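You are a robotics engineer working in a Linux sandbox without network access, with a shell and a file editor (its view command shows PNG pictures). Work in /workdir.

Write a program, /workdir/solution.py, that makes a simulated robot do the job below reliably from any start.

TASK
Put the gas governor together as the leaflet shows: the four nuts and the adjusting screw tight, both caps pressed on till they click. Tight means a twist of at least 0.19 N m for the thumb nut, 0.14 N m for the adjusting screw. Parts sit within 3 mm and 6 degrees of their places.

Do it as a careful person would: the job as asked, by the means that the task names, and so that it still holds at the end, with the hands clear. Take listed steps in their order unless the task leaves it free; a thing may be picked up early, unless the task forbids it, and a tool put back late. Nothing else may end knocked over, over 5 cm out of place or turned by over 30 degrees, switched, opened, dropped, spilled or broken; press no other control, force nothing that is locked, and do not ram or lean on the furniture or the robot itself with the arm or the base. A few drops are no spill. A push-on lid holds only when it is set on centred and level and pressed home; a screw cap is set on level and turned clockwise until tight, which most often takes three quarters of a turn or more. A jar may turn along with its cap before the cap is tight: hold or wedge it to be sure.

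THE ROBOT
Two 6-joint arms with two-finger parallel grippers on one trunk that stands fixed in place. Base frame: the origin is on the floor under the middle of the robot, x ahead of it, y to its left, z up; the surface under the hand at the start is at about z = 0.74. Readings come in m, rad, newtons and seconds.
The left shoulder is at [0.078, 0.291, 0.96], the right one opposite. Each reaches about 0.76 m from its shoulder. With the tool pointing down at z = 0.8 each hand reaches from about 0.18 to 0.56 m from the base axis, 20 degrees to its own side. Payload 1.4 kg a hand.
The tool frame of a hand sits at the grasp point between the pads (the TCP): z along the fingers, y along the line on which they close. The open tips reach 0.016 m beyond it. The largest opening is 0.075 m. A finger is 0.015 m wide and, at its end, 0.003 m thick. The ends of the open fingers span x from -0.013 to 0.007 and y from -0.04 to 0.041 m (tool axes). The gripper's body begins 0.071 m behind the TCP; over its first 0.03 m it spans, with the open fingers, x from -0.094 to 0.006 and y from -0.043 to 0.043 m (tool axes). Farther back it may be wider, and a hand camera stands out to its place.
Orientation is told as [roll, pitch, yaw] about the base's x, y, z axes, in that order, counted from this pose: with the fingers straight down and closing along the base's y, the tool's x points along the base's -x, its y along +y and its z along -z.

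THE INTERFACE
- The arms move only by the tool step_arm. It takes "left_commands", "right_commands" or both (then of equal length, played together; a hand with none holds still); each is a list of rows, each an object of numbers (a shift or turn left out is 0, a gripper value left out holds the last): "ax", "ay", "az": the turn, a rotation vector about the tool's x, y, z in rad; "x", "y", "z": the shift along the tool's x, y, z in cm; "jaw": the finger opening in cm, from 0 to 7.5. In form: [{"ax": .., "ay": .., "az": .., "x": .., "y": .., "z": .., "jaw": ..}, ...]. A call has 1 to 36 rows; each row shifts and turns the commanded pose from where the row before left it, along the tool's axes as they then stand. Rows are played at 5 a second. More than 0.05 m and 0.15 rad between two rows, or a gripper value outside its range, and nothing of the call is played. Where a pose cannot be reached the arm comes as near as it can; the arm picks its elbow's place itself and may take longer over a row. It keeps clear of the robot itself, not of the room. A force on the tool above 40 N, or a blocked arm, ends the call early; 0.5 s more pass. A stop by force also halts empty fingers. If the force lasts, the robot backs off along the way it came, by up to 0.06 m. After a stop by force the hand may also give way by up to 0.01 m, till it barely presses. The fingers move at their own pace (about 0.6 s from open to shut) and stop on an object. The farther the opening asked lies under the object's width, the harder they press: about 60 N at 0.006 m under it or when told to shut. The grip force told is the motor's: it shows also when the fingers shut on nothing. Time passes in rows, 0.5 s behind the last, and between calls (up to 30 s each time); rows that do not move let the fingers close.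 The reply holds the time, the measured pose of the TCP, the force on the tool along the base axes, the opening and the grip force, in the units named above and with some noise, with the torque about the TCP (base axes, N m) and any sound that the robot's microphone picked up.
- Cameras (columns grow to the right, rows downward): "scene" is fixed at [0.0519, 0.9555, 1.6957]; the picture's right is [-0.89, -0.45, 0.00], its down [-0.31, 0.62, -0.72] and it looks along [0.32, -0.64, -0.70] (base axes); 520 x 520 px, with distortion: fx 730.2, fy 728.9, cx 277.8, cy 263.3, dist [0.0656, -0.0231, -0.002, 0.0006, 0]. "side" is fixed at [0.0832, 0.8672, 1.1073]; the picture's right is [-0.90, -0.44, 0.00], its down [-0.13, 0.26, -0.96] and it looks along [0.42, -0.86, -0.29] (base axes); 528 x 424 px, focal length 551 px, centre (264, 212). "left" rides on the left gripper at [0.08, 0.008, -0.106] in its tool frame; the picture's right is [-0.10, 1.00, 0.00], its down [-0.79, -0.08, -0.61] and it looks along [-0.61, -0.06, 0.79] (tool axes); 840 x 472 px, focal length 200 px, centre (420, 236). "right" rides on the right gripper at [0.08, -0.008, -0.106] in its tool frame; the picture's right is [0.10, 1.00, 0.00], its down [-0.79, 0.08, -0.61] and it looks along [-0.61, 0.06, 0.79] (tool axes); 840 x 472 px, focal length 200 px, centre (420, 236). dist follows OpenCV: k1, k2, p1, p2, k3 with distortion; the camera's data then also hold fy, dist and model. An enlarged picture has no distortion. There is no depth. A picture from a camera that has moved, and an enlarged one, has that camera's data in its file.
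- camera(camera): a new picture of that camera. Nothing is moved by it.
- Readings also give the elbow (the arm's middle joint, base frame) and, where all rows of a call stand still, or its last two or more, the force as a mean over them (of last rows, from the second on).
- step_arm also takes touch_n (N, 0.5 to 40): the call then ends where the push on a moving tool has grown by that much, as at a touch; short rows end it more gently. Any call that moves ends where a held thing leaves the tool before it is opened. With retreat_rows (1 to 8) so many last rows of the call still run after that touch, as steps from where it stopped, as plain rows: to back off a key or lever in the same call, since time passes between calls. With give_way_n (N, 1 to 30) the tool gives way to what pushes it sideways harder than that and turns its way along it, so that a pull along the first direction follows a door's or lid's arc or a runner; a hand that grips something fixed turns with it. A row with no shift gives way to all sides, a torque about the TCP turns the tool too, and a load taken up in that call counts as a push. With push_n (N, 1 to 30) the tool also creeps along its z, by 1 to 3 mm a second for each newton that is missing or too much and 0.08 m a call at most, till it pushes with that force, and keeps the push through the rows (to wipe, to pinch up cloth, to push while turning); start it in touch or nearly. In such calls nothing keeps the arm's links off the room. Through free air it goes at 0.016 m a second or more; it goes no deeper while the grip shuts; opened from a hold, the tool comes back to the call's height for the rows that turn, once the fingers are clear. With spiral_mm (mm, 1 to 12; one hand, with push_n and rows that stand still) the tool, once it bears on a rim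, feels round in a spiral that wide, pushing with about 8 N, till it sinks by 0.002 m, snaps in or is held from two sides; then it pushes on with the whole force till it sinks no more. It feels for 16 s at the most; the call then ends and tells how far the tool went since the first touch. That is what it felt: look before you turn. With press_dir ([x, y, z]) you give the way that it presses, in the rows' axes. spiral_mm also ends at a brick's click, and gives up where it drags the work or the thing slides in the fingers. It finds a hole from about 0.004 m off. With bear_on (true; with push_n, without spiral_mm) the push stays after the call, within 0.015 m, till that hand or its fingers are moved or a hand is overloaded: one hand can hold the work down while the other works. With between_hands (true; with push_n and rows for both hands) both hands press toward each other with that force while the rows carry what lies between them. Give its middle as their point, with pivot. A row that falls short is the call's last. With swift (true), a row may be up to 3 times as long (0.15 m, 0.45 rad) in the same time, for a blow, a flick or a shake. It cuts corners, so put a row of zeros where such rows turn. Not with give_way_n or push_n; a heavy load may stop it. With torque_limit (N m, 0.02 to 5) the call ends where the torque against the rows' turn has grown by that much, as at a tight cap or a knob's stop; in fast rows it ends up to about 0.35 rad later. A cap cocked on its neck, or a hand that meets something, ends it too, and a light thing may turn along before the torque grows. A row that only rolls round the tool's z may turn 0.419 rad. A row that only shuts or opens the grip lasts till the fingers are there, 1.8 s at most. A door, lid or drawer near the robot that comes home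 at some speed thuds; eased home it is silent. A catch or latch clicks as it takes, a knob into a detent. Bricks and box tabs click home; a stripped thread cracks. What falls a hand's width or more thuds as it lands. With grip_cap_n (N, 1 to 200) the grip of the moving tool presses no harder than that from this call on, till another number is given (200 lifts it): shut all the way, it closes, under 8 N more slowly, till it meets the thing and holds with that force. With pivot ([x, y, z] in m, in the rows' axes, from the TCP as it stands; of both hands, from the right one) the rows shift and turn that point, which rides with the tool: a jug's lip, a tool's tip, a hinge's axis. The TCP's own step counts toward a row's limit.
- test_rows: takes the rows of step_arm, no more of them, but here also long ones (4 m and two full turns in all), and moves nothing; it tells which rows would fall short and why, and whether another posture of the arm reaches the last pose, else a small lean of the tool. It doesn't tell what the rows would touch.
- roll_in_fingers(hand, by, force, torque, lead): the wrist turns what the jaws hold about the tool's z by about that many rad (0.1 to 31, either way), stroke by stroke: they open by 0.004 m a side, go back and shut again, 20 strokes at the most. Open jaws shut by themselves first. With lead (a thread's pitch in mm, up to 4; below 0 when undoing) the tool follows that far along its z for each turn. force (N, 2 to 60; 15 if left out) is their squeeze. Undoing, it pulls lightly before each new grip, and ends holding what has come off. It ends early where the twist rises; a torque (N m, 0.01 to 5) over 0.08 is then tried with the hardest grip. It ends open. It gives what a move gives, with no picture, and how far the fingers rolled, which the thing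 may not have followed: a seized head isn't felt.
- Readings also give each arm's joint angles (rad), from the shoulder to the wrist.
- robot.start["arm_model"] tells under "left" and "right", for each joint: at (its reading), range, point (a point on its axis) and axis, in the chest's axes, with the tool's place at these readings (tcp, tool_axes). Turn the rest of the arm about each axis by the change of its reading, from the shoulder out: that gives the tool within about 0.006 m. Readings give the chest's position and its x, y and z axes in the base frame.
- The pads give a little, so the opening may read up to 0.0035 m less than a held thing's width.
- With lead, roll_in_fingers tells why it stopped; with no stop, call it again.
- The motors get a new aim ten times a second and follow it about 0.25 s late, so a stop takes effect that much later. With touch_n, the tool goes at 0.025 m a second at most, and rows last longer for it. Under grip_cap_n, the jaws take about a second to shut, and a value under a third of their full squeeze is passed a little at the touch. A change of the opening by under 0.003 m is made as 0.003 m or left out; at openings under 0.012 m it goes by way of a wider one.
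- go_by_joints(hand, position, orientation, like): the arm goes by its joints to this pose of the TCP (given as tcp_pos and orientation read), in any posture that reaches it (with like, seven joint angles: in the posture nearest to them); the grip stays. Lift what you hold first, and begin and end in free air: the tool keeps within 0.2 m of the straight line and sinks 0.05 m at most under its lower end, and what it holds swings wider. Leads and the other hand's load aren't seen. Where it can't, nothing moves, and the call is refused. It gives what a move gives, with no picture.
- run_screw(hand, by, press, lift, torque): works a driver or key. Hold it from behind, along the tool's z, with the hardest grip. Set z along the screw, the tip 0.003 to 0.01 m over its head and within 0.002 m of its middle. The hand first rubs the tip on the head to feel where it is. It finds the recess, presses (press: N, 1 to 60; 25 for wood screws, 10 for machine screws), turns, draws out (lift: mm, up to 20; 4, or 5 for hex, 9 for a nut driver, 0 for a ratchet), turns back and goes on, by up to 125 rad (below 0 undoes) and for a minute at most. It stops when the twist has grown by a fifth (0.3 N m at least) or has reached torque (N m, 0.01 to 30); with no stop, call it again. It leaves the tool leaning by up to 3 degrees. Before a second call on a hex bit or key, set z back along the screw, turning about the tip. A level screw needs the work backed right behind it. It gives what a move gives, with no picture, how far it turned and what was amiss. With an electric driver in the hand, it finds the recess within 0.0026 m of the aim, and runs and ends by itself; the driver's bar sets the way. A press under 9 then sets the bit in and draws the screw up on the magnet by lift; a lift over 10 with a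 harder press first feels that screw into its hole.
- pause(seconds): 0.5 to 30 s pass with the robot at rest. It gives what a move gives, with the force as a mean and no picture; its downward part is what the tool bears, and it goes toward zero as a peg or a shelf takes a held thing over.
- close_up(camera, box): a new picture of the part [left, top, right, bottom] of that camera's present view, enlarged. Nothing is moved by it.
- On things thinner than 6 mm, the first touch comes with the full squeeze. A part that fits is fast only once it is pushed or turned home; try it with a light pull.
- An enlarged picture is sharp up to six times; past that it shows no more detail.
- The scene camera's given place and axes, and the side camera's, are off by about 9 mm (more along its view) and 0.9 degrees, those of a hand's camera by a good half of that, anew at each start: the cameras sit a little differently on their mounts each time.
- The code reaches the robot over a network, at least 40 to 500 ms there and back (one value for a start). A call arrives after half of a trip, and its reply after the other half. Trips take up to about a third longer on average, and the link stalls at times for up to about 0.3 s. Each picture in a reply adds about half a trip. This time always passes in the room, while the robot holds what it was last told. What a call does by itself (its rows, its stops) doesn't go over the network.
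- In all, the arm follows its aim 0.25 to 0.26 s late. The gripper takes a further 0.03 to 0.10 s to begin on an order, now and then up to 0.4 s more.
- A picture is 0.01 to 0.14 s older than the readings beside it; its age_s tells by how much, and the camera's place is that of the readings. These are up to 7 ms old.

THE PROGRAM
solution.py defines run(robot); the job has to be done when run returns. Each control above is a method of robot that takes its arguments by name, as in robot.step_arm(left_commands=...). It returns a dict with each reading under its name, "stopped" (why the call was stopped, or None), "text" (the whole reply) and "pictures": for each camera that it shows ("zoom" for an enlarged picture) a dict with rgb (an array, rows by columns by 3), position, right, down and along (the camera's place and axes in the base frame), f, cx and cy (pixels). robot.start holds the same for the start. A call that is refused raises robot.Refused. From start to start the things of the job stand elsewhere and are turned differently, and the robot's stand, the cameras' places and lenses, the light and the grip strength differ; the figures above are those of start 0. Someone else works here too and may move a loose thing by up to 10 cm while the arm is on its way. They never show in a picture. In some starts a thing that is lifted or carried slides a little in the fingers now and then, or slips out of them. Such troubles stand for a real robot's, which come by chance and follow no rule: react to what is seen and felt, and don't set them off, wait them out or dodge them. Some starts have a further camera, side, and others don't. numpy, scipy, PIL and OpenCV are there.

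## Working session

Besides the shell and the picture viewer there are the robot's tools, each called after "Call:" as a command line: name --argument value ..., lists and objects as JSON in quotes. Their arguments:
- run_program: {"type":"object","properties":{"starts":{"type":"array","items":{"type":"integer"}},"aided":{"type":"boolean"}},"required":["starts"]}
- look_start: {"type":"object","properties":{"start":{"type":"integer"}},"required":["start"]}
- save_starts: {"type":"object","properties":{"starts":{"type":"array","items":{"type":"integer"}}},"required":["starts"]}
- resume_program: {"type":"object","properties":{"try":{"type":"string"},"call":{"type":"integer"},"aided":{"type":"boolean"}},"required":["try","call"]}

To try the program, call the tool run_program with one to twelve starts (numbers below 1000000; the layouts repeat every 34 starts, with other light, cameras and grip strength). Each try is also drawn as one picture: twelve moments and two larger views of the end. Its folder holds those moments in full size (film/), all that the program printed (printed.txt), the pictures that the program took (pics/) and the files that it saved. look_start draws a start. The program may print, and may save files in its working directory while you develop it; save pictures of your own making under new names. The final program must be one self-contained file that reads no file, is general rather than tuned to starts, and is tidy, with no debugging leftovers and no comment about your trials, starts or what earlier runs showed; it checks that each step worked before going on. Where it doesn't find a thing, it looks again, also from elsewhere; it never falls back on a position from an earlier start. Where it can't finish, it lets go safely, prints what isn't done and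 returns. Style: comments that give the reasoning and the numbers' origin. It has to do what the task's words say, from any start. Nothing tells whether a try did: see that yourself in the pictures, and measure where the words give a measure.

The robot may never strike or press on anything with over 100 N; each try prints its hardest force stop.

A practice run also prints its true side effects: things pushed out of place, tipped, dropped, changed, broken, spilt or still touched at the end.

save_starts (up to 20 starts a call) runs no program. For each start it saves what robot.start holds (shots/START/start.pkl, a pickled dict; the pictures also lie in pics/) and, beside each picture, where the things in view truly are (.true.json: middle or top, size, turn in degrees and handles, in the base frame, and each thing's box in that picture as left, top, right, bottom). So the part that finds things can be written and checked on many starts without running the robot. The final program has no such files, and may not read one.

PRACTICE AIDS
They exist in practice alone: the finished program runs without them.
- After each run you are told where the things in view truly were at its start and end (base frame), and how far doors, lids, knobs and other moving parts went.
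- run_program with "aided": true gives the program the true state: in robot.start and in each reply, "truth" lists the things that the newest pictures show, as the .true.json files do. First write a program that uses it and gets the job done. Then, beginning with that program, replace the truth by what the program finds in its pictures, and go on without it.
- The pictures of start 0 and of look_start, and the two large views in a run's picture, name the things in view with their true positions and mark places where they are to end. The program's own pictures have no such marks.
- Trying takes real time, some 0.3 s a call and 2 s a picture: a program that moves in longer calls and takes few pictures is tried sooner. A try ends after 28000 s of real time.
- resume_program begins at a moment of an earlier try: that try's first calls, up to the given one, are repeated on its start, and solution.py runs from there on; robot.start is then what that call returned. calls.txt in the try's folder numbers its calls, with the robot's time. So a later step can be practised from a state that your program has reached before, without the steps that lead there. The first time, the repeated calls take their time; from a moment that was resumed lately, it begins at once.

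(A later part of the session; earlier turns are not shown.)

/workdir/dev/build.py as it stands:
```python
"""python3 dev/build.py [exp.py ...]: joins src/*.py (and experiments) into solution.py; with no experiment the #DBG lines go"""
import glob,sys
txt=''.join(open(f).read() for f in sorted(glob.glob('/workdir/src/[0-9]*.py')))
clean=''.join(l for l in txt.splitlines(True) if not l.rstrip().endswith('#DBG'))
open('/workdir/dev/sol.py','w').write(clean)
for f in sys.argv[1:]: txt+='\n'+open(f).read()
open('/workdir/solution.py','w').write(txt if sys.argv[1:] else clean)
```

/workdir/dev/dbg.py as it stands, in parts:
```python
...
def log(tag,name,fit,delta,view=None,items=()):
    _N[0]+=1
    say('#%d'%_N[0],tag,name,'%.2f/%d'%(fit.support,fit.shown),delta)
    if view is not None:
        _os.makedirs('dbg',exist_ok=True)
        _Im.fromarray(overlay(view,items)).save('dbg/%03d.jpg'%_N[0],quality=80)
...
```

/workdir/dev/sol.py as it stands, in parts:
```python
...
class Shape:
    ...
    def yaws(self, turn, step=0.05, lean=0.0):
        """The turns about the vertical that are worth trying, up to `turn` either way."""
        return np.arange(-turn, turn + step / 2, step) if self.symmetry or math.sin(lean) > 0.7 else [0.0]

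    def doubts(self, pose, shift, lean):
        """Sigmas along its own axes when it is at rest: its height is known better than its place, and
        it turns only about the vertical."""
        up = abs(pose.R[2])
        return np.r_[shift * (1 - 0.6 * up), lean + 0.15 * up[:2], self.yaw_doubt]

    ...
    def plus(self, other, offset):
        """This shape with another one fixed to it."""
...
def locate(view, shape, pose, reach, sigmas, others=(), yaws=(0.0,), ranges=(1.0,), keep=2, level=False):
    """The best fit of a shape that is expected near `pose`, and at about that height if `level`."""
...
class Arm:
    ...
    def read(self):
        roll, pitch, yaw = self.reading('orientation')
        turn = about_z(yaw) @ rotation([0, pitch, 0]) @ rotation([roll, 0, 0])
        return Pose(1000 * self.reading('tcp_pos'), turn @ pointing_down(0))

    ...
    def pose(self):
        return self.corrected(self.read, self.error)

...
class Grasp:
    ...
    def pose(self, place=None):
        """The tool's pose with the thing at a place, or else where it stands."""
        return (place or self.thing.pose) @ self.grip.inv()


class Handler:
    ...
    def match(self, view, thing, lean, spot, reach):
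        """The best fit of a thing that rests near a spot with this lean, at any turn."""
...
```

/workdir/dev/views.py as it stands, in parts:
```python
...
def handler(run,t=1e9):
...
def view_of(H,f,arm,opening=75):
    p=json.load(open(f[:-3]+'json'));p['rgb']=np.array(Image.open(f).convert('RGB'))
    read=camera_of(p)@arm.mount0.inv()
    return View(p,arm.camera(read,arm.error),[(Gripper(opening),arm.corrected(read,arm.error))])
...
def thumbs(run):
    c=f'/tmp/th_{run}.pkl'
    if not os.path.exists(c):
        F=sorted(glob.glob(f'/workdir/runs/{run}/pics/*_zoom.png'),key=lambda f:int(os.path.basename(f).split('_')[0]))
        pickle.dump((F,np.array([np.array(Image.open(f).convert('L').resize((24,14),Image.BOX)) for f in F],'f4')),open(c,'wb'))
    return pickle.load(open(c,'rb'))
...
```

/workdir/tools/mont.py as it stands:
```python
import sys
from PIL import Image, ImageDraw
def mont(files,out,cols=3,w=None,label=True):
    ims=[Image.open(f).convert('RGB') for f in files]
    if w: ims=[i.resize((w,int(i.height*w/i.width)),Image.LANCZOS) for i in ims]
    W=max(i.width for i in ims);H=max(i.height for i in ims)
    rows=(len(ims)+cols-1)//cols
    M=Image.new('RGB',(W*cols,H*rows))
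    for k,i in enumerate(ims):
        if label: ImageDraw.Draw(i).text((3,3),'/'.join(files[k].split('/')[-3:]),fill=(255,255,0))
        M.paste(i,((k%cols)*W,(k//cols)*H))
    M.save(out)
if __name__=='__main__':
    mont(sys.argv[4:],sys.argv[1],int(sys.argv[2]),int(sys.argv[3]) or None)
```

```bash
cd /workdir && cat > tools/margins.py <<'EOF'
import sys,re,glob,collections
import numpy as np
D=collections.defaultdict(list)
def vec(s): return [float(x) for x in re.findall(r'-?\d+\.?\d*',s)]
for run in sys.argv[1:]:
  for f in glob.glob(f'runs/{run}_start*/log.txt'):
    tag=f.split('/')[1];L=open(f).read().split('\n');cal=collections.Counter()
    for i,l in enumerate(L):
        m=re.match(r'#(\d+) (\w+) (.*?) (\d\.\d+)/(\d+) (.*)',l)
        if m:
            k,name,s,n,rest=m[2],m[3],float(m[4]),int(m[5]),vec(m[6]);t=f'{tag}#{m[1]}'
            if k=='calibrate':
                D['calibrate support'].append((s,t)); cal[name]+= s>0.5 and not L[i+1].startswith('misfit')
            elif k=='spot': D['spot'].append((s,t))
            elif k=='examine':
                if s>0.45: D['examine '+name].append((s,t)); D['examine lead'].append((round(s-rest[-2] if abs(s-rest[-1])<.011 else s-rest[-1],2),t))
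            elif k=='observe' and s>0.25: D['observe '+name].append((s,t))
            elif k=='inspect': D['inspect '+name].append((s,t))
            elif k=='sight':
                D['sight '+name].append((s,t))
                if s>.35: D['sight dz '+name].append((round(rest[2]-rest[3],1),t)); D['sight lean'].append((rest[4],t))
        elif l.startswith('quarters'):
            v=sorted(vec(l));D['quarters'].append((round(v[-1]-v[-2],2),tag))
        elif l.startswith('pressed'):
            v=vec(l);n=re.match(r'pressed (\D+) ',l)[1];D['pressed '+n].append((v[1],tag));D['force '+n].append((v[0],tag))
        elif l.startswith('ends'):
            n=re.match(r'ends (\D+) \[',l)[1];D['ends '+n].append((vec(l)[2],tag))
    for a,c in cal.items(): D['sightings'].append((c,tag))
for k in sorted(D):
    v=sorted(D[k]);x=np.array([a for a,_ in v])
    print(f'{k:28s} n={len(v):4d} med {np.median(x):.2f} low',' '.join(f'{a:g}' for a,_ in v[:6]),'| high',' '.join(f'{a:g}' for a,_ in v[-5:]),'|',v[0][1][2:])
EOF
python3 tools/margins.py 067 069 071 073
```

```text
calibrate support            n= 717 med 0.73 low 0.15 0.15 0.15 0.16 0.16 0.16 | high 0.86 0.86 0.87 0.87 0.87 | 1_start171#20
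ends adjusting screw         n=  46 med -1.21 low -1.76 -1.59 -1.55 -1.55 -1.54 -1.52 | high -0.4 -0.23 -0.21 -0.12 4.49 | 1_start199
ends cover                   n=  45 med -0.83 low -2.42 -2.08 -2 -1.86 -1.86 -1.81 | high 0.8 0.81 0.88 2.59 2.7 | 1_start199
ends dust cap                n=  45 med -2.19 low -4.11 -3.8 -3.43 -3.4 -3.22 -3.14 | high -1.43 -1.32 2.16 3.5 4.22 | 7_start200
ends filter ring             n=  56 med -2.03 low -3.65 -3.6 -3.49 -3.43 -3.27 -3.2 | high 13.87 14.19 14.19 14.28 14.64 | 1_start201
ends spring                  n=  45 med -1.49 low -2.93 -2.56 -2.46 -2.32 -2.24 -2.21 | high -0.41 -0.37 -0.34 -0.17 0.47 | 7_start196
ends spring button           n=  56 med -0.37 low -1.78 -1.63 -1.57 -1.49 -1.48 -1.42 | high 5.24 5.4 5.53 5.69 6.04 | 3_start208
ends test point cap          n=  46 med -2.19 low -3.05 -3 -2.96 -2.91 -2.79 -2.74 | high -1.45 -1.45 -1.39 -1.34 6.38 | 7_start180
ends thumb nut               n= 184 med -0.15 low -1.84 -1.61 -1.55 -1.53 -1.52 -1.5 | high 3.79 8.53 9.65 10.16 10.16 | 7_start174
ends valve spindle           n=  46 med -1.31 low -1.96 -1.83 -1.82 -1.77 -1.77 -1.74 | high -0.46 -0.46 -0.45 -0.17 0.64 | 7_start180
examine adjusting screw      n=  48 med 0.78 low 0.68 0.71 0.72 0.73 0.73 0.73 | high 0.83 0.83 0.84 0.85 0.85 | 1_start192#25
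examine body                 n=   2 med 0.73 low 0.66 0.8 | high 0.66 0.8 | 9_start181#38
examine cover                n=  56 med 0.83 low 0.73 0.74 0.75 0.75 0.75 0.75 | high 0.87 0.87 0.88 0.89 0.9 | 9_start181#150
examine diaphragm            n=  52 med 0.72 low 0.58 0.6 0.6 0.61 0.63 0.64 | high 0.77 0.79 0.8 0.8 0.81 | 3_start212#16
examine dust cap             n=  48 med 0.80 low 0.74 0.75 0.76 0.76 0.76 0.76 | high 0.86 0.86 0.87 0.88 0.89 | 1_start201#19
examine filter ring          n=  50 med 0.85 low 0.7 0.75 0.75 0.75 0.76 0.78 | high 0.89 0.89 0.89 0.89 0.89 | 3_start212#23
examine lead                 n= 668 med 0.39 low -0.02 0 0.05 0.05 0.06 0.07 | high 0.87 0.87 0.87 0.89 0.9 | 7_start170#171
examine spring               n=  49 med 0.67 low 0.5 0.57 0.59 0.61 0.61 0.61 | high 0.73 0.73 0.73 0.74 0.74 | 3_start212#76
examine spring button        n=  50 med 0.78 low 0.58 0.66 0.71 0.71 0.72 0.73 | high 0.84 0.85 0.85 0.85 0.85 | 1_start192#19
examine test point cap       n=  47 med 0.82 low 0.67 0.68 0.7 0.74 0.75 0.75 | high 0.87 0.88 0.88 0.89 0.9 | 3_start212#26
examine thumb nut            n= 211 med 0.69 low 0.46 0.47 0.48 0.54 0.54 0.55 | high 0.79 0.79 0.8 0.8 0.81 | 7_start200#44
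examine valve spindle        n=  55 med 0.74 low 0.54 0.56 0.63 0.64 0.64 0.64 | high 0.81 0.82 0.83 0.84 0.86 | 7_start186#19
force diaphragm              n=  49 med 5.00 low 5 5 5 5 5 5 | high 5 5 5 5 5 | 7_start170
force dust cap               n=  46 med 10.00 low 10 10 10 10 10 10 | high 10 10 10 10 16 | 7_start170
force test point cap         n=  45 med 10.00 low 10 10 10 10 10 10 | high 10 10 10 10 10 | 7_start170
inspect adjusting screw      n= 179 med 0.77 low 0.5 0.54 0.55 0.56 0.57 0.57 | high 0.83 0.84 0.84 0.84 0.85 | 7_start176#185
inspect body                 n=  73 med 0.75 low 0.17 0.47 0.48 0.49 0.53 0.57 | high 0.82 0.82 0.83 0.84 0.85 | 7_start182#43
inspect cover                n= 200 med 0.75 low 0.57 0.57 0.63 0.63 0.65 0.65 | high 0.81 0.81 0.81 0.81 0.81 | 9_start181#153
inspect diaphragm            n= 179 med 0.61 low 0.42 0.42 0.43 0.43 0.44 0.45 | high 0.72 0.72 0.72 0.75 0.76 | 7_start184#56
inspect dust cap             n= 176 med 0.75 low 0.6 0.6 0.64 0.64 0.66 0.66 | high 0.82 0.82 0.82 0.83 0.87 | 7_start186#228
inspect filter ring          n= 172 med 0.73 low 0.5 0.53 0.53 0.54 0.55 0.56 | high 0.8 0.8 0.8 0.8 0.82 | 3_start213#44
inspect spring               n= 155 med 0.58 low 0.41 0.42 0.46 0.46 0.46 0.47 | high 0.66 0.67 0.67 0.68 0.68 | 3_start213#87
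inspect spring button        n= 163 med 0.68 low 0.39 0.57 0.58 0.59 0.59 0.59 | high 0.77 0.77 0.78 0.78 0.8 | 7_start200#93
inspect test point cap       n= 149 med 0.81 low 0.53 0.63 0.64 0.68 0.68 0.69 | high 0.87 0.87 0.87 0.88 0.9 | 1_start197#226
inspect thumb nut            n= 732 med 0.73 low 0.49 0.52 0.53 0.55 0.55 0.56 | high 0.8 0.81 0.81 0.81 0.81 | 1_start201#188
inspect valve spindle        n= 166 med 0.78 low 0.63 0.63 0.64 0.65 0.66 0.66 | high 0.85 0.85 0.85 0.86 0.88 | 1_start193#55
observe adjusting screw      n= 156 med 0.79 low 0.59 0.59 0.6 0.6 0.6 0.61 | high 0.86 0.86 0.86 0.86 0.87 | 7_start174#180
observe body                 n=3921 med 0.59 low 0.3 0.32 0.35 0.35 0.35 0.35 | high 0.88 0.89 0.9 0.91 0.92 | 1_start179#186
observe cover                n= 190 med 0.80 low 0.65 0.68 0.69 0.69 0.69 0.7 | high 0.87 0.87 0.87 0.87 0.88 | 1_start192#110
observe diaphragm            n= 150 med 0.62 low 0.5 0.51 0.51 0.51 0.52 0.53 | high 0.72 0.72 0.72 0.73 0.73 | 1_start199#66
observe dust cap             n= 153 med 0.72 low 0.36 0.36 0.55 0.57 0.59 0.6 | high 0.8 0.8 0.8 0.82 0.85 | 1_start193#223
observe filter ring          n= 141 med 0.82 low 0.56 0.58 0.6 0.6 0.61 0.62 | high 0.87 0.87 0.87 0.87 0.9 | 7_start196#33
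observe spring               n= 125 med 0.62 low 0.34 0.34 0.36 0.37 0.44 0.45 | high 0.7 0.71 0.71 0.72 0.73 | 3_start212#78
observe spring button        n= 131 med 0.69 low 0.51 0.55 0.58 0.59 0.59 0.61 | high 0.79 0.8 0.8 0.8 0.83 | 9_start187#109
observe test point cap       n= 111 med 0.76 low 0.63 0.66 0.68 0.69 0.69 0.69 | high 0.86 0.86 0.87 0.89 0.89 | 1_start181#210
observe thumb nut            n= 653 med 0.71 low 0.46 0.5 0.5 0.5 0.52 0.52 | high 0.8 0.8 0.8 0.8 0.82 | 1_start201#189
observe valve spindle        n= 137 med 0.75 low 0.58 0.6 0.62 0.63 0.63 0.64 | high 0.83 0.84 0.84 0.84 0.85 | 1_start193#54
pressed diaphragm            n=  49 med -0.30 low -5.3 -2.9 -2.3 -2.2 -1.8 -1.4 | high 0.4 0.7 1 13.6 14.2 | 1_start179
pressed dust cap             n=  46 med -0.60 low -2 -1.9 -1.7 -1.6 -1.5 -1.3 | high 0.9 0.9 1 1 1.2 | 3_start205
pressed test point cap       n=  45 med 0.00 low -1.5 -1.1 -0.7 -0.6 -0.5 -0.5 | high 1.1 1.2 1.2 1.3 1.7 | 1_start199
quarters                     n=  47 med 2.21 low 1.55 1.79 1.83 1.88 1.91 1.92 | high 2.47 2.49 2.5 2.52 2.56 | 3_start207
sight adjusting screw        n=  90 med 0.77 low 0.51 0.66 0.67 0.69 0.69 0.69 | high 0.83 0.83 0.83 0.84 0.84 | 3_start205#191
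sight cover                  n=  45 med 0.79 low 0.69 0.73 0.74 0.74 0.74 0.74 | high 0.82 0.83 0.83 0.84 0.85 | 1_start192#126
sight diaphragm              n=  46 med 0.68 low 0.57 0.57 0.6 0.62 0.64 0.64 | high 0.75 0.75 0.76 0.77 0.77 | 1_start192#82
sight dust cap               n=  45 med 0.72 low 0.59 0.63 0.64 0.64 0.64 0.65 | high 0.76 0.78 0.79 0.79 0.8 | 1_start192#237
sight dz adjusting screw     n=  90 med -0.80 low -1.6 -1.5 -1.4 -1.3 -1.3 -1.3 | high 0.8 0.8 0.8 0.9 2.1 | 3_start212#205
sight dz cover               n=  45 med 0.00 low -0.3 -0.2 -0.2 -0.2 -0.2 -0.2 | high 0.2 0.2 0.2 0.3 0.3 | 1_start181#112
sight dz diaphragm           n=  46 med -0.20 low -1.1 -1 -0.9 -0.9 -0.9 -0.8 | high 0.1 0.2 0.3 0.5 0.6 | 1_start195#104
sight dz dust cap            n=  45 med -1.40 low -2 -1.9 -1.9 -1.9 -1.8 -1.8 | high -0.3 -0.3 -0.2 -0.2 -0.2 | 3_start212#235
sight dz filter ring         n=  47 med -0.70 low -1.3 -1.1 -0.9 -0.9 -0.9 -0.8 | high -0.5 -0.5 -0 0.4 1.1 | 7_start200#42
sight dz spring              n=  68 med 0.20 low -0.9 -0.9 -0.8 -0.7 -0.7 -0.6 | high 1.3 1.3 1.8 2.3 5.2 | 7_start182#97
sight dz spring button       n=  68 med -0.30 low -1.6 -1.3 -1.2 -1.1 -1 -0.9 | high 0.4 0.5 0.5 0.5 0.6 | 9_start190#104
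sight dz test point cap      n=  45 med -0.10 low -1.2 -1.1 -1.1 -0.9 -0.8 -0.7 | high 0.8 0.9 0.9 1.1 1.5 | 7_start176#215
sight dz thumb nut           n= 360 med -0.20 low -1.4 -1.2 -1.2 -1.1 -1.1 -1.1 | high 0.8 0.9 1 1.2 1.4 | 1_start193#132
sight dz valve spindle       n=  42 med 1.30 low -1.1 -0.7 0.3 0.4 0.5 0.5 | high 1.9 1.9 2 2.1 2.1 | 3_start213#67
sight filter ring            n=  48 med 0.79 low 0.29 0.45 0.51 0.57 0.74 0.75 | high 0.84 0.84 0.85 0.85 0.88 | 1_start191#48
sight lean                   n= 856 med 0.49 low 0.02 0.02 0.02 0.03 0.03 0.04 | high 3.01 3.26 3.77 3.89 4.1 | 7_start182#220
sight spring                 n=  78 med 0.66 low 0.07 0.07 0.08 0.08 0.08 0.08 | high 0.75 0.75 0.76 0.77 0.77 | 9_start179#106
sight spring button          n=  68 med 0.68 low 0.5 0.51 0.52 0.56 0.57 0.58 | high 0.8 0.81 0.81 0.82 0.82 | 3_start204#107
sight test point cap         n=  45 med 0.81 low 0.65 0.72 0.74 0.74 0.74 0.75 | high 0.85 0.85 0.86 0.88 0.88 | 3_start209#217
sight thumb nut              n= 366 med 0.74 low 0.11 0.11 0.11 0.11 0.13 0.13 | high 0.8 0.81 0.81 0.81 0.82 | 1_start201#151
sight valve spindle          n=  63 med 0.62 low 0.21 0.21 0.21 0.22 0.22 0.22 | high 0.7 0.71 0.71 0.73 0.74 | 9_start187#79
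sightings                    n=  94 med 7.00 low 5 7 7 7 7 7 | high 7 7 7 10 14 | 3_start207
spot                         n=  80 med 0.43 low 0.23 0.23 0.23 0.24 0.24 0.24 | high 0.73 0.73 0.74 0.74 0.75 | 9_start171#2
```

```bash
cd /workdir && grep -n "examine\|surveyed" runs/067_start186/log.txt | cut -c1-130 | head -20; grep -H "observe body 0.3[0-7]" runs/06[79]*/log.txt runs/07[13]*/log.txt | cut -c6-110; python3 tools/mont.py /tmp/m.png 2 800 runs/067_start186/dbg/025.jpg runs/067_start172/dbg/027.jpg runs/071_start179/dbg/186.jpg runs/067_start196/dbg/025.jpg
```

```text
17:#16 examine cover 0.79/408 [ 537.51 -213.33  741.67    0.20    0.40    0.79]
18:#17 examine diaphragm 0.64/352 [380.30   6.98 742.58   0.28   0.39   0.64]
19:#18 examine filter ring 0.82/169 [555.88 184.78 740.59   0.39   0.21   0.82]
20:#19 examine valve spindle 0.54/183 [444.23 170.77 742.64   0.11   0.42   0.54]
21:#20 examine test point cap 0.70/84 [529.14 136.37 739.41   0.50   0.14   0.70]
22:#21 examine spring button 0.74/134 [589.96  83.54 740.11   0.61   0.34   0.74]
23:#22 examine spring 0.62/137 [658.75  78.10 739.58   0.13   0.40   0.62]
24:#23 examine thumb nut 0.67/155 [410.69 -87.84 740.37   0.35   0.33   0.67]
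25:#24 examine thumb nut 0.54/155 [ 399.01 -142.85  739.55    0.11    0.31    0.54]
26:#25 examine thumb nut 0.44/147 [ 339.03 -145.93  738.41    0.07    0.38    0.44]
27:#26 examine thumb nut 0.61/156 [ 323.78 -196.04  740.14    0.41    0.36    0.61]
28:#27 examine adjusting screw 0.74/176 [ 620.13 -299.72  738.95    0.66    0.55    0.74]
29:#28 examine dust cap 0.80/162 [ 447.33 -380.28  739.97    0.43    0.17    0.80]
30:#29 examine spring button 0.32/131 [453.39 731.77 741.42   0.34   0.26   0.32]
31:surveyed 209.8 [('body', [576.0, -29.0]), ('filter ring', [556.0, 185.0]), ('valve spindle', [444.0, 171.0]), ('diaphragm', [38
32:#30 examine thumb nut 0.65/156 [ 337.69 -145.13  740.21    0.32    0.40    0.65]
33:surveyed 271.1 [('body', [576.0, -29.0]), ('filter ring', [556.0, 185.0]), ('valve spindle', [444.0, 171.0]), ('diaphragm', [38
067_start196/log.txt:#105 observe body 0.35/141 [ 0.19  1.33  2.53 -0.05]
069_start181/log.txt:#70 observe body 0.32/599 [-0.10  3.16 -0.35  0.33]
071_start179/log.txt:#186 observe body 0.30/890 [-1.64 -0.85  0.56 -4.24]
071_start201/log.txt:#120 observe body 0.35/120 [0.67 1.75 0.19 0.48]
071_start201/log.txt:#206 observe body 0.35/644 [-0.64 -0.03  0.56 -0.21]
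071_start201/log.txt:#207 observe body 0.35/642 [-0.51  0.00  0.42 -0.18]
073_start211/log.txt:#116 observe body 0.36/122 [ 1.95 -0.09 -0.85 -0.22]
```

View /tmp/m.png

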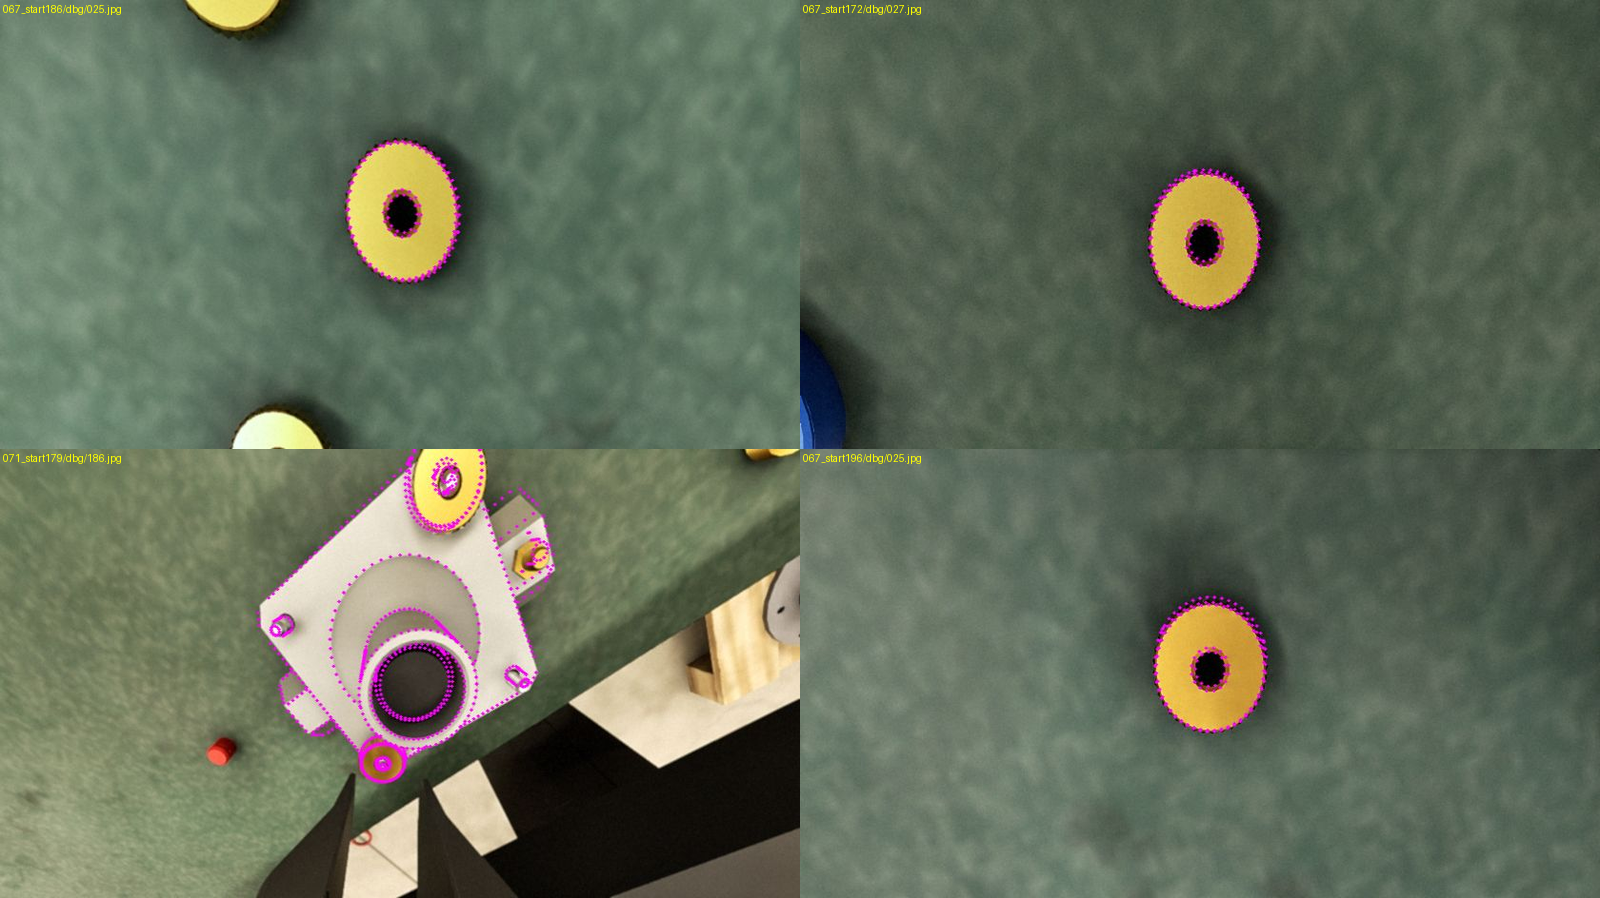

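```bash
cd /workdir && grep -B8 -A8 "^#206 " runs/071_start201/log.txt | cut -c1-140; python3 - <<'EOF'
import re,glob,collections
import numpy as np
D=collections.defaultdict(list)
for f in glob.glob('runs/06[79]_start*/log.txt')+glob.glob('runs/07[13]_start*/log.txt'):
    step='';n=0
    for l in open(f):
        if l.startswith('STEP'): step=re.match(r'STEP (\D+) ',l)[1]
        m=re.match(r'#(\d+) observe body (\d\.\d+)/(\d+)',l)
        if m: D[step,int(m[3])>300].append((float(m[2]),f[6:17]+'#'+m[1]))
for k,v in D.items():
    v.sort();print(k,len(v),np.median([a for a,_ in v]),[a for a,_ in v[:10]],v[0][1])
EOF
python3 tools/mont.py /tmp/m.png 2 800 runs/071_start201/dbg/206.jpg runs/071_start201/dbg/207.jpg runs/071_start201/dbg/208.jpg runs/071_start201/dbg/120.jpg
```

```text
TRUE thumb nut [ 0.00  0.00 60.00] seat 54 tilt 0 rel -125 body [335.00  24.00] -46.0
#200 observe body 0.54/789 [-0.84  0.80  0.36  0.20]
#201 sight thumb nut 0.74/156 [-39.36 -39.28  60.45  60.00   0.68]
#202 observe body 0.50/828 [-1.06 -0.09 -0.38 -0.21]
#203 observe body 0.48/675 [-1.66  0.34 -0.49 -0.08]
#204 observe body 0.39/655 [-0.36  0.64  0.22 -0.10]
#205 observe body 0.42/656 [-0.24  0.69  0.06 -0.06]
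TRUE thumb nut [ 0.00  0.00 54.00] seat 54 tilt 0 rel -121 body [335.00  24.00] -47.0
#206 observe body 0.35/644 [-0.64 -0.03  0.56 -0.21]
#207 observe body 0.35/642 [-0.51  0.00  0.42 -0.18]
twists [0.00 0.08 0.11 0.13 0.33 0.23 0.26 0.29 0.38]
TRUE thumb nut [ 0.00  0.00 54.00] seat 54 tilt 0 rel -161 body [335.00  25.00] -47.0
#208 observe body 0.61/818 [-0.19  1.98  0.62 -0.26]
#209 sight thumb nut 0.69/155 [-39.32 -39.10  54.68  54.00   0.92]
STEP thumb nut 1682.8
#210 observe thumb nut 0.72/156 [-5.22 -8.77  1.05 -0.00]
#211 observe thumb nut 0.74/155 [ 0.35 -0.11 -0.11  0.00]
('', True) 109 0.79 [0.63, 0.65, 0.65, 0.66, 0.68, 0.68, 0.69, 0.69, 0.7, 0.72] 67_start182#44
('filter ring', True) 179 0.76 [0.52, 0.57, 0.57, 0.57, 0.58, 0.58, 0.58, 0.59, 0.6, 0.6] 69_start181#47
('valve spindle', True) 194 0.705 [0.38, 0.39, 0.4, 0.42, 0.47, 0.51, 0.53, 0.55, 0.56, 0.56] 69_start181#58
('diaphragm', True) 143 0.6 [0.32, 0.38, 0.39, 0.4, 0.4, 0.4, 0.41, 0.41, 0.41, 0.42] 69_start181#70
('diaphragm', False) 200 0.775 [0.4, 0.43, 0.44, 0.48, 0.48, 0.5, 0.53, 0.54, 0.55, 0.55] 67_start182#82
('spring', True) 187 0.59 [0.41, 0.41, 0.43, 0.44, 0.44, 0.44, 0.45, 0.45, 0.45, 0.46] 69_start181#127
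('spring button', True) 187 0.58 [0.42, 0.42, 0.44, 0.45, 0.45, 0.45, 0.45, 0.46, 0.46, 0.47] 69_start181#142
('cover', True) 159 0.58 [0.42, 0.43, 0.44, 0.44, 0.44, 0.45, 0.45, 0.46, 0.46, 0.46] 73_start211#110
('cover', False) 107 0.59 [0.35, 0.35, 0.36, 0.38, 0.4, 0.4, 0.42, 0.42, 0.43, 0.43] 67_start196#105
('thumb nut', True) 1749 0.56 [0.3, 0.35, 0.35, 0.39, 0.41, 0.42, 0.42, 0.42, 0.42, 0.42] 71_start179#186
('adjusting screw', True) 349 0.6 [0.49, 0.49, 0.49, 0.5, 0.5, 0.5, 0.5, 0.51, 0.51, 0.51] 71_start179#232
('test point cap', True) 187 0.6 [0.49, 0.5, 0.51, 0.52, 0.53, 0.53, 0.53, 0.53, 0.54, 0.54] 71_start191#236
('dust cap', True) 171 0.6 [0.48, 0.5, 0.5, 0.51, 0.51, 0.52, 0.52, 0.53, 0.53, 0.53] 73_start204#224
```

View /tmp/m.png

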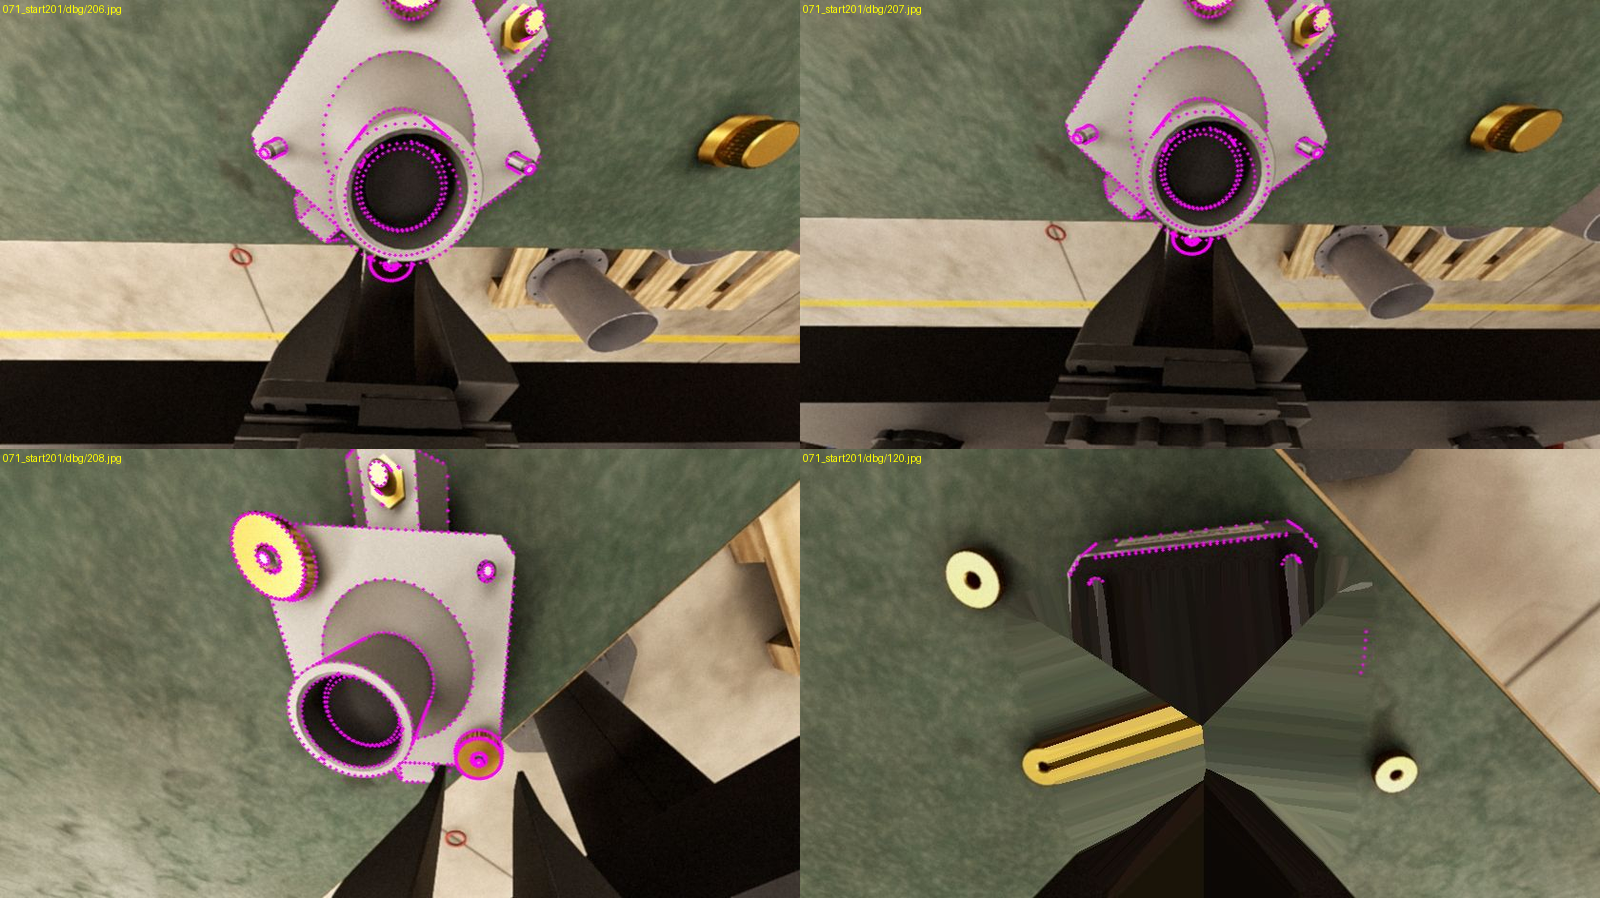

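```bash
cd /workdir && cat dev/views.py | head -50; cat src/20_shapes.py | sed -n 1,200p
```

```text
"""rebuilds the views of logged examines"""
from sol import *
import glob,re,json,pickle,os
from PIL import Image
np.set_printoptions(precision=2,suppress=True,linewidth=170,floatmode='fixed')
class R: pass
def handler(run,t=1e9):
    r=R();r.start=pickle.load(open('/workdir/shots/0/start.pkl','rb'));H=Assembler(r)
    F=sorted(glob.glob(f'/workdir/runs/{run}/state/*.pkl'));f=([f for f in F if int(f[-8:-4])<=t] or F[:1])[-1];D=pickle.load(open(f,'rb'))
    for a,(tt,Rm,e,l) in zip(H.arms,D['arms']): a.mount0=a.mount;a.mount=Pose(tt,Rm);a.error=e
    H.bench.things=[Thing(n,p and Pose(*p)) for n,p in D['things']];b=H.bench.body=[t for t in H.bench.things if t.name=='body'][0]
    H.bench.on_mat,H.bench.unblocked=[m.astype(float) for m in D['maps']]
    for st in H.steps[:-len(D['steps'])]: b.shape=b.shape.plus(st.shape,(*st.at,st.seat))
    H.steps=H.steps[-len(D['steps']):]
    return H
def view_of(H,f,arm,opening=75):
    p=json.load(open(f[:-3]+'json'));p['rgb']=np.array(Image.open(f).convert('RGB'))
    read=camera_of(p)@arm.mount0.inv()
    return View(p,arm.camera(read,arm.error),[(Gripper(opening),arm.corrected(read,arm.error))])
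_T={}
def thumbs(run):
    c=f'/tmp/th_{run}.pkl'
    if not os.path.exists(c):
        F=sorted(glob.glob(f'/workdir/runs/{run}/pics/*_zoom.png'),key=lambda f:int(os.path.basename(f).split('_')[0]))
        pickle.dump((F,np.array([np.array(Image.open(f).convert('L').resize((24,14),Image.BOX)) for f in F],'f4')),open(c,'wb'))
    return pickle.load(open(c,'rb'))
def logged(run,n,H,pos):
    im=Image.open(f'/workdir/runs/{run}/dbg/%03d.jpg'%n);F,T=thumbs(run)
    f=F[abs(T-np.array(im.convert('L').resize((24,14),Image.BOX),'f4')).mean((1,2)).argmin()]
    r,g,b=np.array(im).astype(int).transpose(2,0,1);mag=np.argwhere((r>190)&(b>190)&(g<110))[:,::-1]
    c=(mag.min(0)+mag.max(0))/2 if len(mag) else np.array([420,236])
    return min((view_of(H,f,a) for a in H.arms),key=lambda v:np.linalg.norm(v.project(np.array(pos)+[0,0,8])-c))
def examines(run):
    t=0
    for l in open(f'/workdir/runs/{run}/log.txt'):
        if l.startswith(('STEP','TROUBLE')): t=float(l.split()[-1])
        m=re.match(r'#(\d+) examine ([a-z ]+) ([\d.]+)/(\d+) \[(.*)\]',l)
        if m: yield int(m[1]),m[2],float(m[3]),[float(x) for x in m[5].split()],t

# ---------------------------------------------------------------- shapes
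# All sizes were measured in enlarged pictures of the parts. A part's frame has its origin in the
# middle of its foot and z up its axis, the way it stands on the bench and sits in the governor.

SKIN = 0.2  # solids are shrunk by this much, so that an edge is not hidden by its own faces


class Shape:
    """Edges that show in pictures, and the solid that hides what lies behind it."""

    def __init__(self, radius, height, symmetry=0.0):
        self.radius, self.height, self.symmetry = radius, height, symmetry  # symmetry 0: round
        self.edges, self.walls, self.solids = [], [], []
        self.beneath = []  # further edges, which show only from below
        self.posts = []  # upright cylinders (x, y, radius, top) that together wrap it

    @property
    def size(self):
        """Radius of the ball round its middle that holds it."""
        return math.hypot(self.radius, self.height / 2)

    @property
    def yaw_doubt(self):
        return 0.1 if self.symmetry else 1e-4

    def yaws(self, turn, step=0.05, lean=0.0):
        """The turns about the vertical that are worth trying, up to `turn` either way."""
        return np.arange(-turn, turn + step / 2, step) if self.symmetry or math.sin(lean) > 0.7 else [0.0]

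    def doubts(self, pose, shift, lean):
        """Sigmas along its own axes when it is at rest: its height is known better than its place, and
        it turns only about the vertical."""
        up = abs(pose.R[2])
        return np.r_[shift * (1 - 0.6 * up), lean + 0.15 * up[:2], self.yaw_doubt]

    def leaning(self, lean):
        """Its pose with its axis leaning toward +x, its middle over the origin and its lowest point at z = 0."""
        lowest = min(0, *(z * math.cos(lean) - r * math.sin(lean) for _, _, r, z in self.posts))
        return Pose([-self.height / 2 * math.sin(lean), 0, -lowest], rotation([0, lean, 0]))

    def line(self, a, b, spacing=3.0):
        a, b = np.array(a, float), np.array(b, float)
        n = max(2, round(np.linalg.norm(b - a) / spacing))
        along = 0.06 + 0.88 * (np.arange(n) + 0.5) / n
        self.edges.append(np.c_[a + along[:, None] * (b - a), np.tile(unit(b - a), (n, 1))])
        return self

    def polygon(self, corners, z, spacing=3.0):
        for a, b in zip(corners, np.roll(corners, -1, 0)):
            self.line([*a, z], [*b, z], spacing)
        return self

    def ring(self, r, z, at=(0, 0)):
        n = int(np.clip(4 * r, 12, 56))
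        a = (np.arange(n) + 0.5) * 2 * np.pi / n
        c, s = np.cos(a), np.sin(a)
        self.edges.append(np.c_[at[0] + r * c, at[1] + r * s, np.full(n, z), -s, c, 0 * a])
        return self

    def turned(self, profile, bore=0.0, at=(0, 0), no_edge=()):
        """A round solid from its (radius, height) corners, bottom to top, with a bore through it."""
        radii, heights = np.array(profile, float).T
        for i, (r, z) in enumerate(profile):
            self.posts.append((*at, r, z))
            if i not in no_edge:
                self.ring(r, z, at)
            if i and r == radii[i - 1] and z - heights[i - 1] > 3:
                self.walls.append((*at, r, heights[i - 1], z))
        if bore and 'bore' not in no_edge:
            self.ring(bore, heights[-1], at)
        steps = heights + 1e-4 * np.arange(len(heights))

        def solid(x, y, z):
            r = np.hypot(x - at[0], y - at[1])
            return (r < np.interp(z + SKIN, steps, radii, 0, 0) - SKIN) & (r > (bore + SKIN if bore else -1))
        self.solids.append(solid)
        return self

    def underside(self, *rings):
        """Rings (radius, height) that tell when a part is upside down."""
        self.beneath = [Shape(r, z).ring(r, z).edges[0] for r, z in rings]
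        return self

    def plate(self, half, thickness, hole=0.0, hollow=lambda r, z: False):
        """A square with 6 mm cut off its corners, and holes for the studs."""
        cut = half - 6
        corners = [(half, cut), (cut, half), (-cut, half), (-half, cut),
                   (-half, -cut), (-cut, -half), (cut, -half), (half, -cut)]
        self.polygon(corners, thickness)
        self.posts += [(x * k, y * k, half - 39 * k + 1, thickness) for x, y in STUDS for k in (0.5, 1)]
        self.posts.append((0, 0, half, thickness))
        if thickness > 3:
            self.polygon(corners, 0, 8.0)
        if thickness > 20:
            for corner in corners:
                self.line([*corner, 0], [*corner, thickness], 6.0)
        for stud in STUDS if hole else []:
            self.ring(hole, thickness, stud)
        self.solids.append(lambda x, y, z: (np.maximum(abs(x), abs(y)) < half - SKIN)
                           & (abs(x) + abs(y) < half + cut - SKIN) & (z > 0) & (z < thickness - SKIN)
                           & np.logical_not(hollow(np.hypot(x, y), z)))
        return self

    def plus(self, other, offset):
        """This shape with another one fixed to it."""
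        dx, dy, dz = offset
        both = Shape(self.radius, max(self.height, dz + other.height), self.symmetry)
        both.edges = self.edges + [e + [dx, dy, dz, 0, 0, 0] for e in other.edges]
        both.walls = self.walls + [(x + dx, y + dy, r, a + dz, b + dz) for x, y, r, a, b in other.walls]
        both.posts = self.posts + [(x + dx, y + dy, r, top + dz) for x, y, r, top in other.posts]
        both.solids = self.solids + [lambda x, y, z: other.contains(np.stack([x - dx, y - dy, z - dz], -1))]
        return both

    def squashed(self, along, factor):
        """This shape, made narrower in one direction."""
        narrow = np.eye(3) + (factor - 1) * np.outer(along, along)
        thin = Shape(self.radius, self.height, self.symmetry)
        thin.edges = [np.c_[e[:, :3] @ narrow, unit(e[:, 3:] @ narrow)] for e in self.edges]
        thin.solids = [lambda x, y, z: self.contains(np.stack([x, y, z], -1) @ np.linalg.inv(narrow))]
        return thin

    def contains(self, points):
        near = ((np.hypot(points[..., 0], points[..., 1]) < self.radius + 1)
                & (points[..., 2] > -1) & (points[..., 2] < self.height + 1))
        inside = np.zeros(near.shape, bool)
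        x, y, z = points[near].T
        inside[near] = np.any([solid(x, y, z) for solid in self.solids], 0)
        return inside

    @cached_property
    def filling(self):
        """Points all through the solid."""
        grid = np.mgrid[-self.radius:self.radius:20j, -self.radius:self.radius:20j, 0.5:self.height - 0.5:16j]
        points = grid.reshape(3, -1).T
        return points[self.contains(points)]

    def blocks(self):
        """Points whose convex hull wraps it."""
        return [np.vstack(self.edges)[:, :3]]

    def outline(self, eye):
        """Points and directions of all edges, with the cylinders' flanks as seen from `eye`."""
        flanks = Shape(0, 0)
        for x, y, r, z0, z1 in self.walls:
            dx, dy = eye[0] - x, eye[1] - y
            half = math.acos(min(1.0, r / (math.hypot(dx, dy) + 1e-9)))
            for a in math.atan2(dy, dx) + np.array([half, -half]):
                foot = x + r * math.cos(a), y + r * math.sin(a)
                flanks.line([*foot, z0], [*foot, z1], 2.2)
        rows = np.vstack(self.edges + flanks.edges + (self.beneath if eye[2] < 0 else []))
        return rows[:, :3], rows[:, 3:]


STUDS = [(39.0, 39.0), (-39.0, 39.0), (-39.0, -39.0), (39.0, -39.0)]
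STUD_TOP = 70.0
NIPPLE = (64.0, 0.0)  # the test point, on the port along the body's +x
NIPPLE_TOP = 54.0


def body_shape():
    body = Shape(78, STUD_TOP, 2 * math.pi)
    body.plate(50, 46, hollow=lambda r, z: ((r < 33) & (z > 38 - SKIN)) | ((r < 19 + SKIN) & (z > 12)))
    recess = [(33 * math.cos(a), 33 * math.sin(a)) for a in np.arange(16) * math.pi / 8]
    body.polygon(recess, 46, 4.0).polygon(recess, 38, 4.0).ring(18.9, 38)
    for stud in STUDS:
        body.turned([(3, 46), (3, 68), (1.7, STUD_TOP)], at=stud, no_edge=(0, 1))
    hexagon = [(21 * math.cos(a), 20 + 21 * math.sin(a)) for a in np.arange(6) * math.pi / 3]
    for side in (1, -1):
        body.posts.append((56 * side, 0, 27, 38))
        for a, b in zip(hexagon, np.roll(hexagon, 1, 0)):
            body.line([50 * side, *a], [73.9 * side, *a], 4.0).line([73.9 * side, *a], [73.9 * side, *b], 4.0)
    body.solids.append(lambda x, y, z: (abs(x) > 49) & (abs(x) < 73.9 - SKIN) & (abs(z - 20) < 18.2 - SKIN)
                       & (0.866 * abs(y) + 0.5 * abs(z - 20) < 18.2 - SKIN))
    return body.turned([(6.5, 38), (6.5, 42), (3.9, 42), (3.9, 52.5), (2.9, NIPPLE_TOP)], at=NIPPLE,
                       no_edge=(0, 1, 2, 3))


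SHAPES = {
    'body': body_shape(),
    'filter ring': Shape(18.4, 33).turned([(18.4, 1.4), (18.4, 31.5), (18.05, 33)], bore=15.35,
                                          no_edge=(1, 'bore')).ring(14.05, 32.1),
    'valve spindle': Shape(13.5, 44).turned([(11.6, 0), (13.45, 1.9), (13.45, 5.8), (6.2, 5.8), (6.2, 33.8),
                                             (3.95, 33.8), (3.95, 41.4), (2.5, 44)]),
    'diaphragm': Shape(66, 19.5, math.pi / 2).plate(49.5, 2, hole=3.6).turned(
        [(13.4, 2), (13.4, 14), (7.9, 14), (7.9, 17.8), (6.45, 19.5)]),
    'spring': Shape(12, 38).turned([(11.55, 1.7), (11.55, 36.3)], bore=8.5),
    'spring button': Shape(13, 15).turned([(8, 0), (8, 5), (13, 5), (13, 13), (11.5, 15)],
                                          no_edge=(0, 1)).underside((6.8, 0)),
    'cover': Shape(67, 71, math.pi / 2).plate(50, 6, hole=3.3, hollow=lambda r, z: r < 15).turned(
        [(34.8, 6), (17.85, 20.7), (17.85, 70.5)], bore=14.3),
    'thumb nut': Shape(12.6, 13).turned(
        [(6.5, 0), (6.5, 3), (11.6, 3), (12.6, 4.3), (12.6, 11.5), (12.1, 12.25), (11.75, 13)], bore=4.1,
        no_edge=(1, 2, 4)).ring(3.28, 12).underside((3.28, 1), (4.1, 0), (7.1, 0.6), (11.9, 3)),
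    'adjusting screw': Shape(14.4, 25).turned([(13, 0), (14.4, 1.4), (14.4, 10.9), (12.6, 10.9), (12.6, 23),
                                               (12.15, 23.9), (11, 25)], no_edge=(3, 4)),
    'dust cap': Shape(21.6, 27).turned([(21.55, 0), (21.55, 25.4), (20, 27)]).underside((19.9, 0)),
    'test point cap': Shape(7.5, 18).turned([(7.5, 0.3), (7.5, 16), (6, 18)]).underside((5.1, 0)),
}
```

```bash
cd /workdir && python3 dev/build.py && cd dev && cat > q24.py <<'EOF'
from views import *
def case(run,n,t,arm_i=None):
    H=handler(run,t);b=H.bench.body;st=H.steps[0]
    shape=b.shape.plus(st.shape,(*st.at,st.seat)) if st.thread else b.shape
    im=Image.open(f'/workdir/runs/{run}/dbg/%03d.jpg'%n);F,T=thumbs(run)
    f=F[abs(T-np.array(im.convert('L').resize((24,14),Image.BOX),'f4')).mean((1,2)).argmin()]
    for a in H.arms:
        v=view_of(H,f,a,32);out=[]
        for lean in (0.006,0.012,0.02,0.03):
            fit=locate(v,shape,b.pose,32,shape.doubts(b.pose,5,lean),yaws=shape.yaws(.4,.05),ranges=(.975,1,1.025),level=True)
            out.append('%.2f/%d lean %.1f'%(fit.support,fit.shown,math.degrees(fit.pose.lean)))
        print(run,n,st.name,a.name,out)
case('071_start201',207,1600)
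case('071_start201',204,1600)
case('069_start181',70,0+500)
EOF
grep -n "STEP" ../runs/071_start201/log.txt | sed -n 9,14p; grep -B12 "^#70 " ../runs/069_start181/log.txt | cut -c1-110;  python3 q24.py
```

```text
321:STEP thumb nut 1001.3
363:STEP thumb nut 1355.2
438:STEP thumb nut 1682.8
479:STEP thumb nut 1938.8
526:STEP adjusting screw 2157.4
559:STEP test point cap 2283.7
#61 observe body 0.47/661 [ 1.19 -1.72 -0.16  0.01]
#62 sight valve spindle 0.23/171 [ 0.20  0.77 40.60 12.00  1.71]
#63 observe body 0.39/641 [-1.15 -2.81 -1.28 -0.38]
#64 observe body 0.42/640 [-0.20 -3.46  0.72 -0.37]
#65 sight valve spindle 0.27/105 [-0.24 -0.29 12.15 12.00  1.06]
STEP diaphragm 521.9
#66 observe diaphragm 0.59/316 [-0.55 -0.09 -2.68  0.18]
#67 observe diaphragm 0.56/311 [-0.63 -1.20  0.31 -0.08]
t540 l lower p [542.91 194.61 759.42] F [0.50 0.10 0.80] w38.7 g0 
t546 l shut p [543.08 192.89 758.38] F [-0.70 -1.10  2.40] w22.8 g14 
#68 inspect diaphragm 0.60/282 [-2.16  0.98  1.01  0.53  0.15 -0.01]
#69 inspect diaphragm 0.64/281 [-0.11 -0.03  0.19  0.00 -0.02  0.06]
#70 observe body 0.32/599 [-0.10  3.16 -0.35  0.33]
071_start201 207 thumb nut left ['0.17/671 lean 0.4', '0.18/675 lean 0.6', '0.18/675 lean 0.7', '0.18/675 lean 0.7']
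071_start201 207 thumb nut right ['0.49/671 lean 0.5', '0.49/673 lean 0.6', '0.49/673 lean 0.6', '0.49/673 lean 0.6']
071_start201 204 thumb nut left ['0.17/656 lean 0.0', '0.17/656 lean 0.0', '0.17/656 lean 0.0', '0.17/656 lean 0.1']
071_start201 204 thumb nut right ['0.47/648 lean 0.6', '0.47/651 lean 0.6', '0.47/650 lean 0.6', '0.47/650 lean 0.6']
069_start181 70 valve spindle left ['0.34/630 lean 1.1', '0.47/632 lean 2.7', '0.49/634 lean 2.8', '0.49/634 lean 2.8']
069_start181 70 valve spindle right ['0.23/624 lean 0.7', '0.25/625 lean 1.3', '0.25/625 lean 1.8', '0.25/625 lean 1.9']
```

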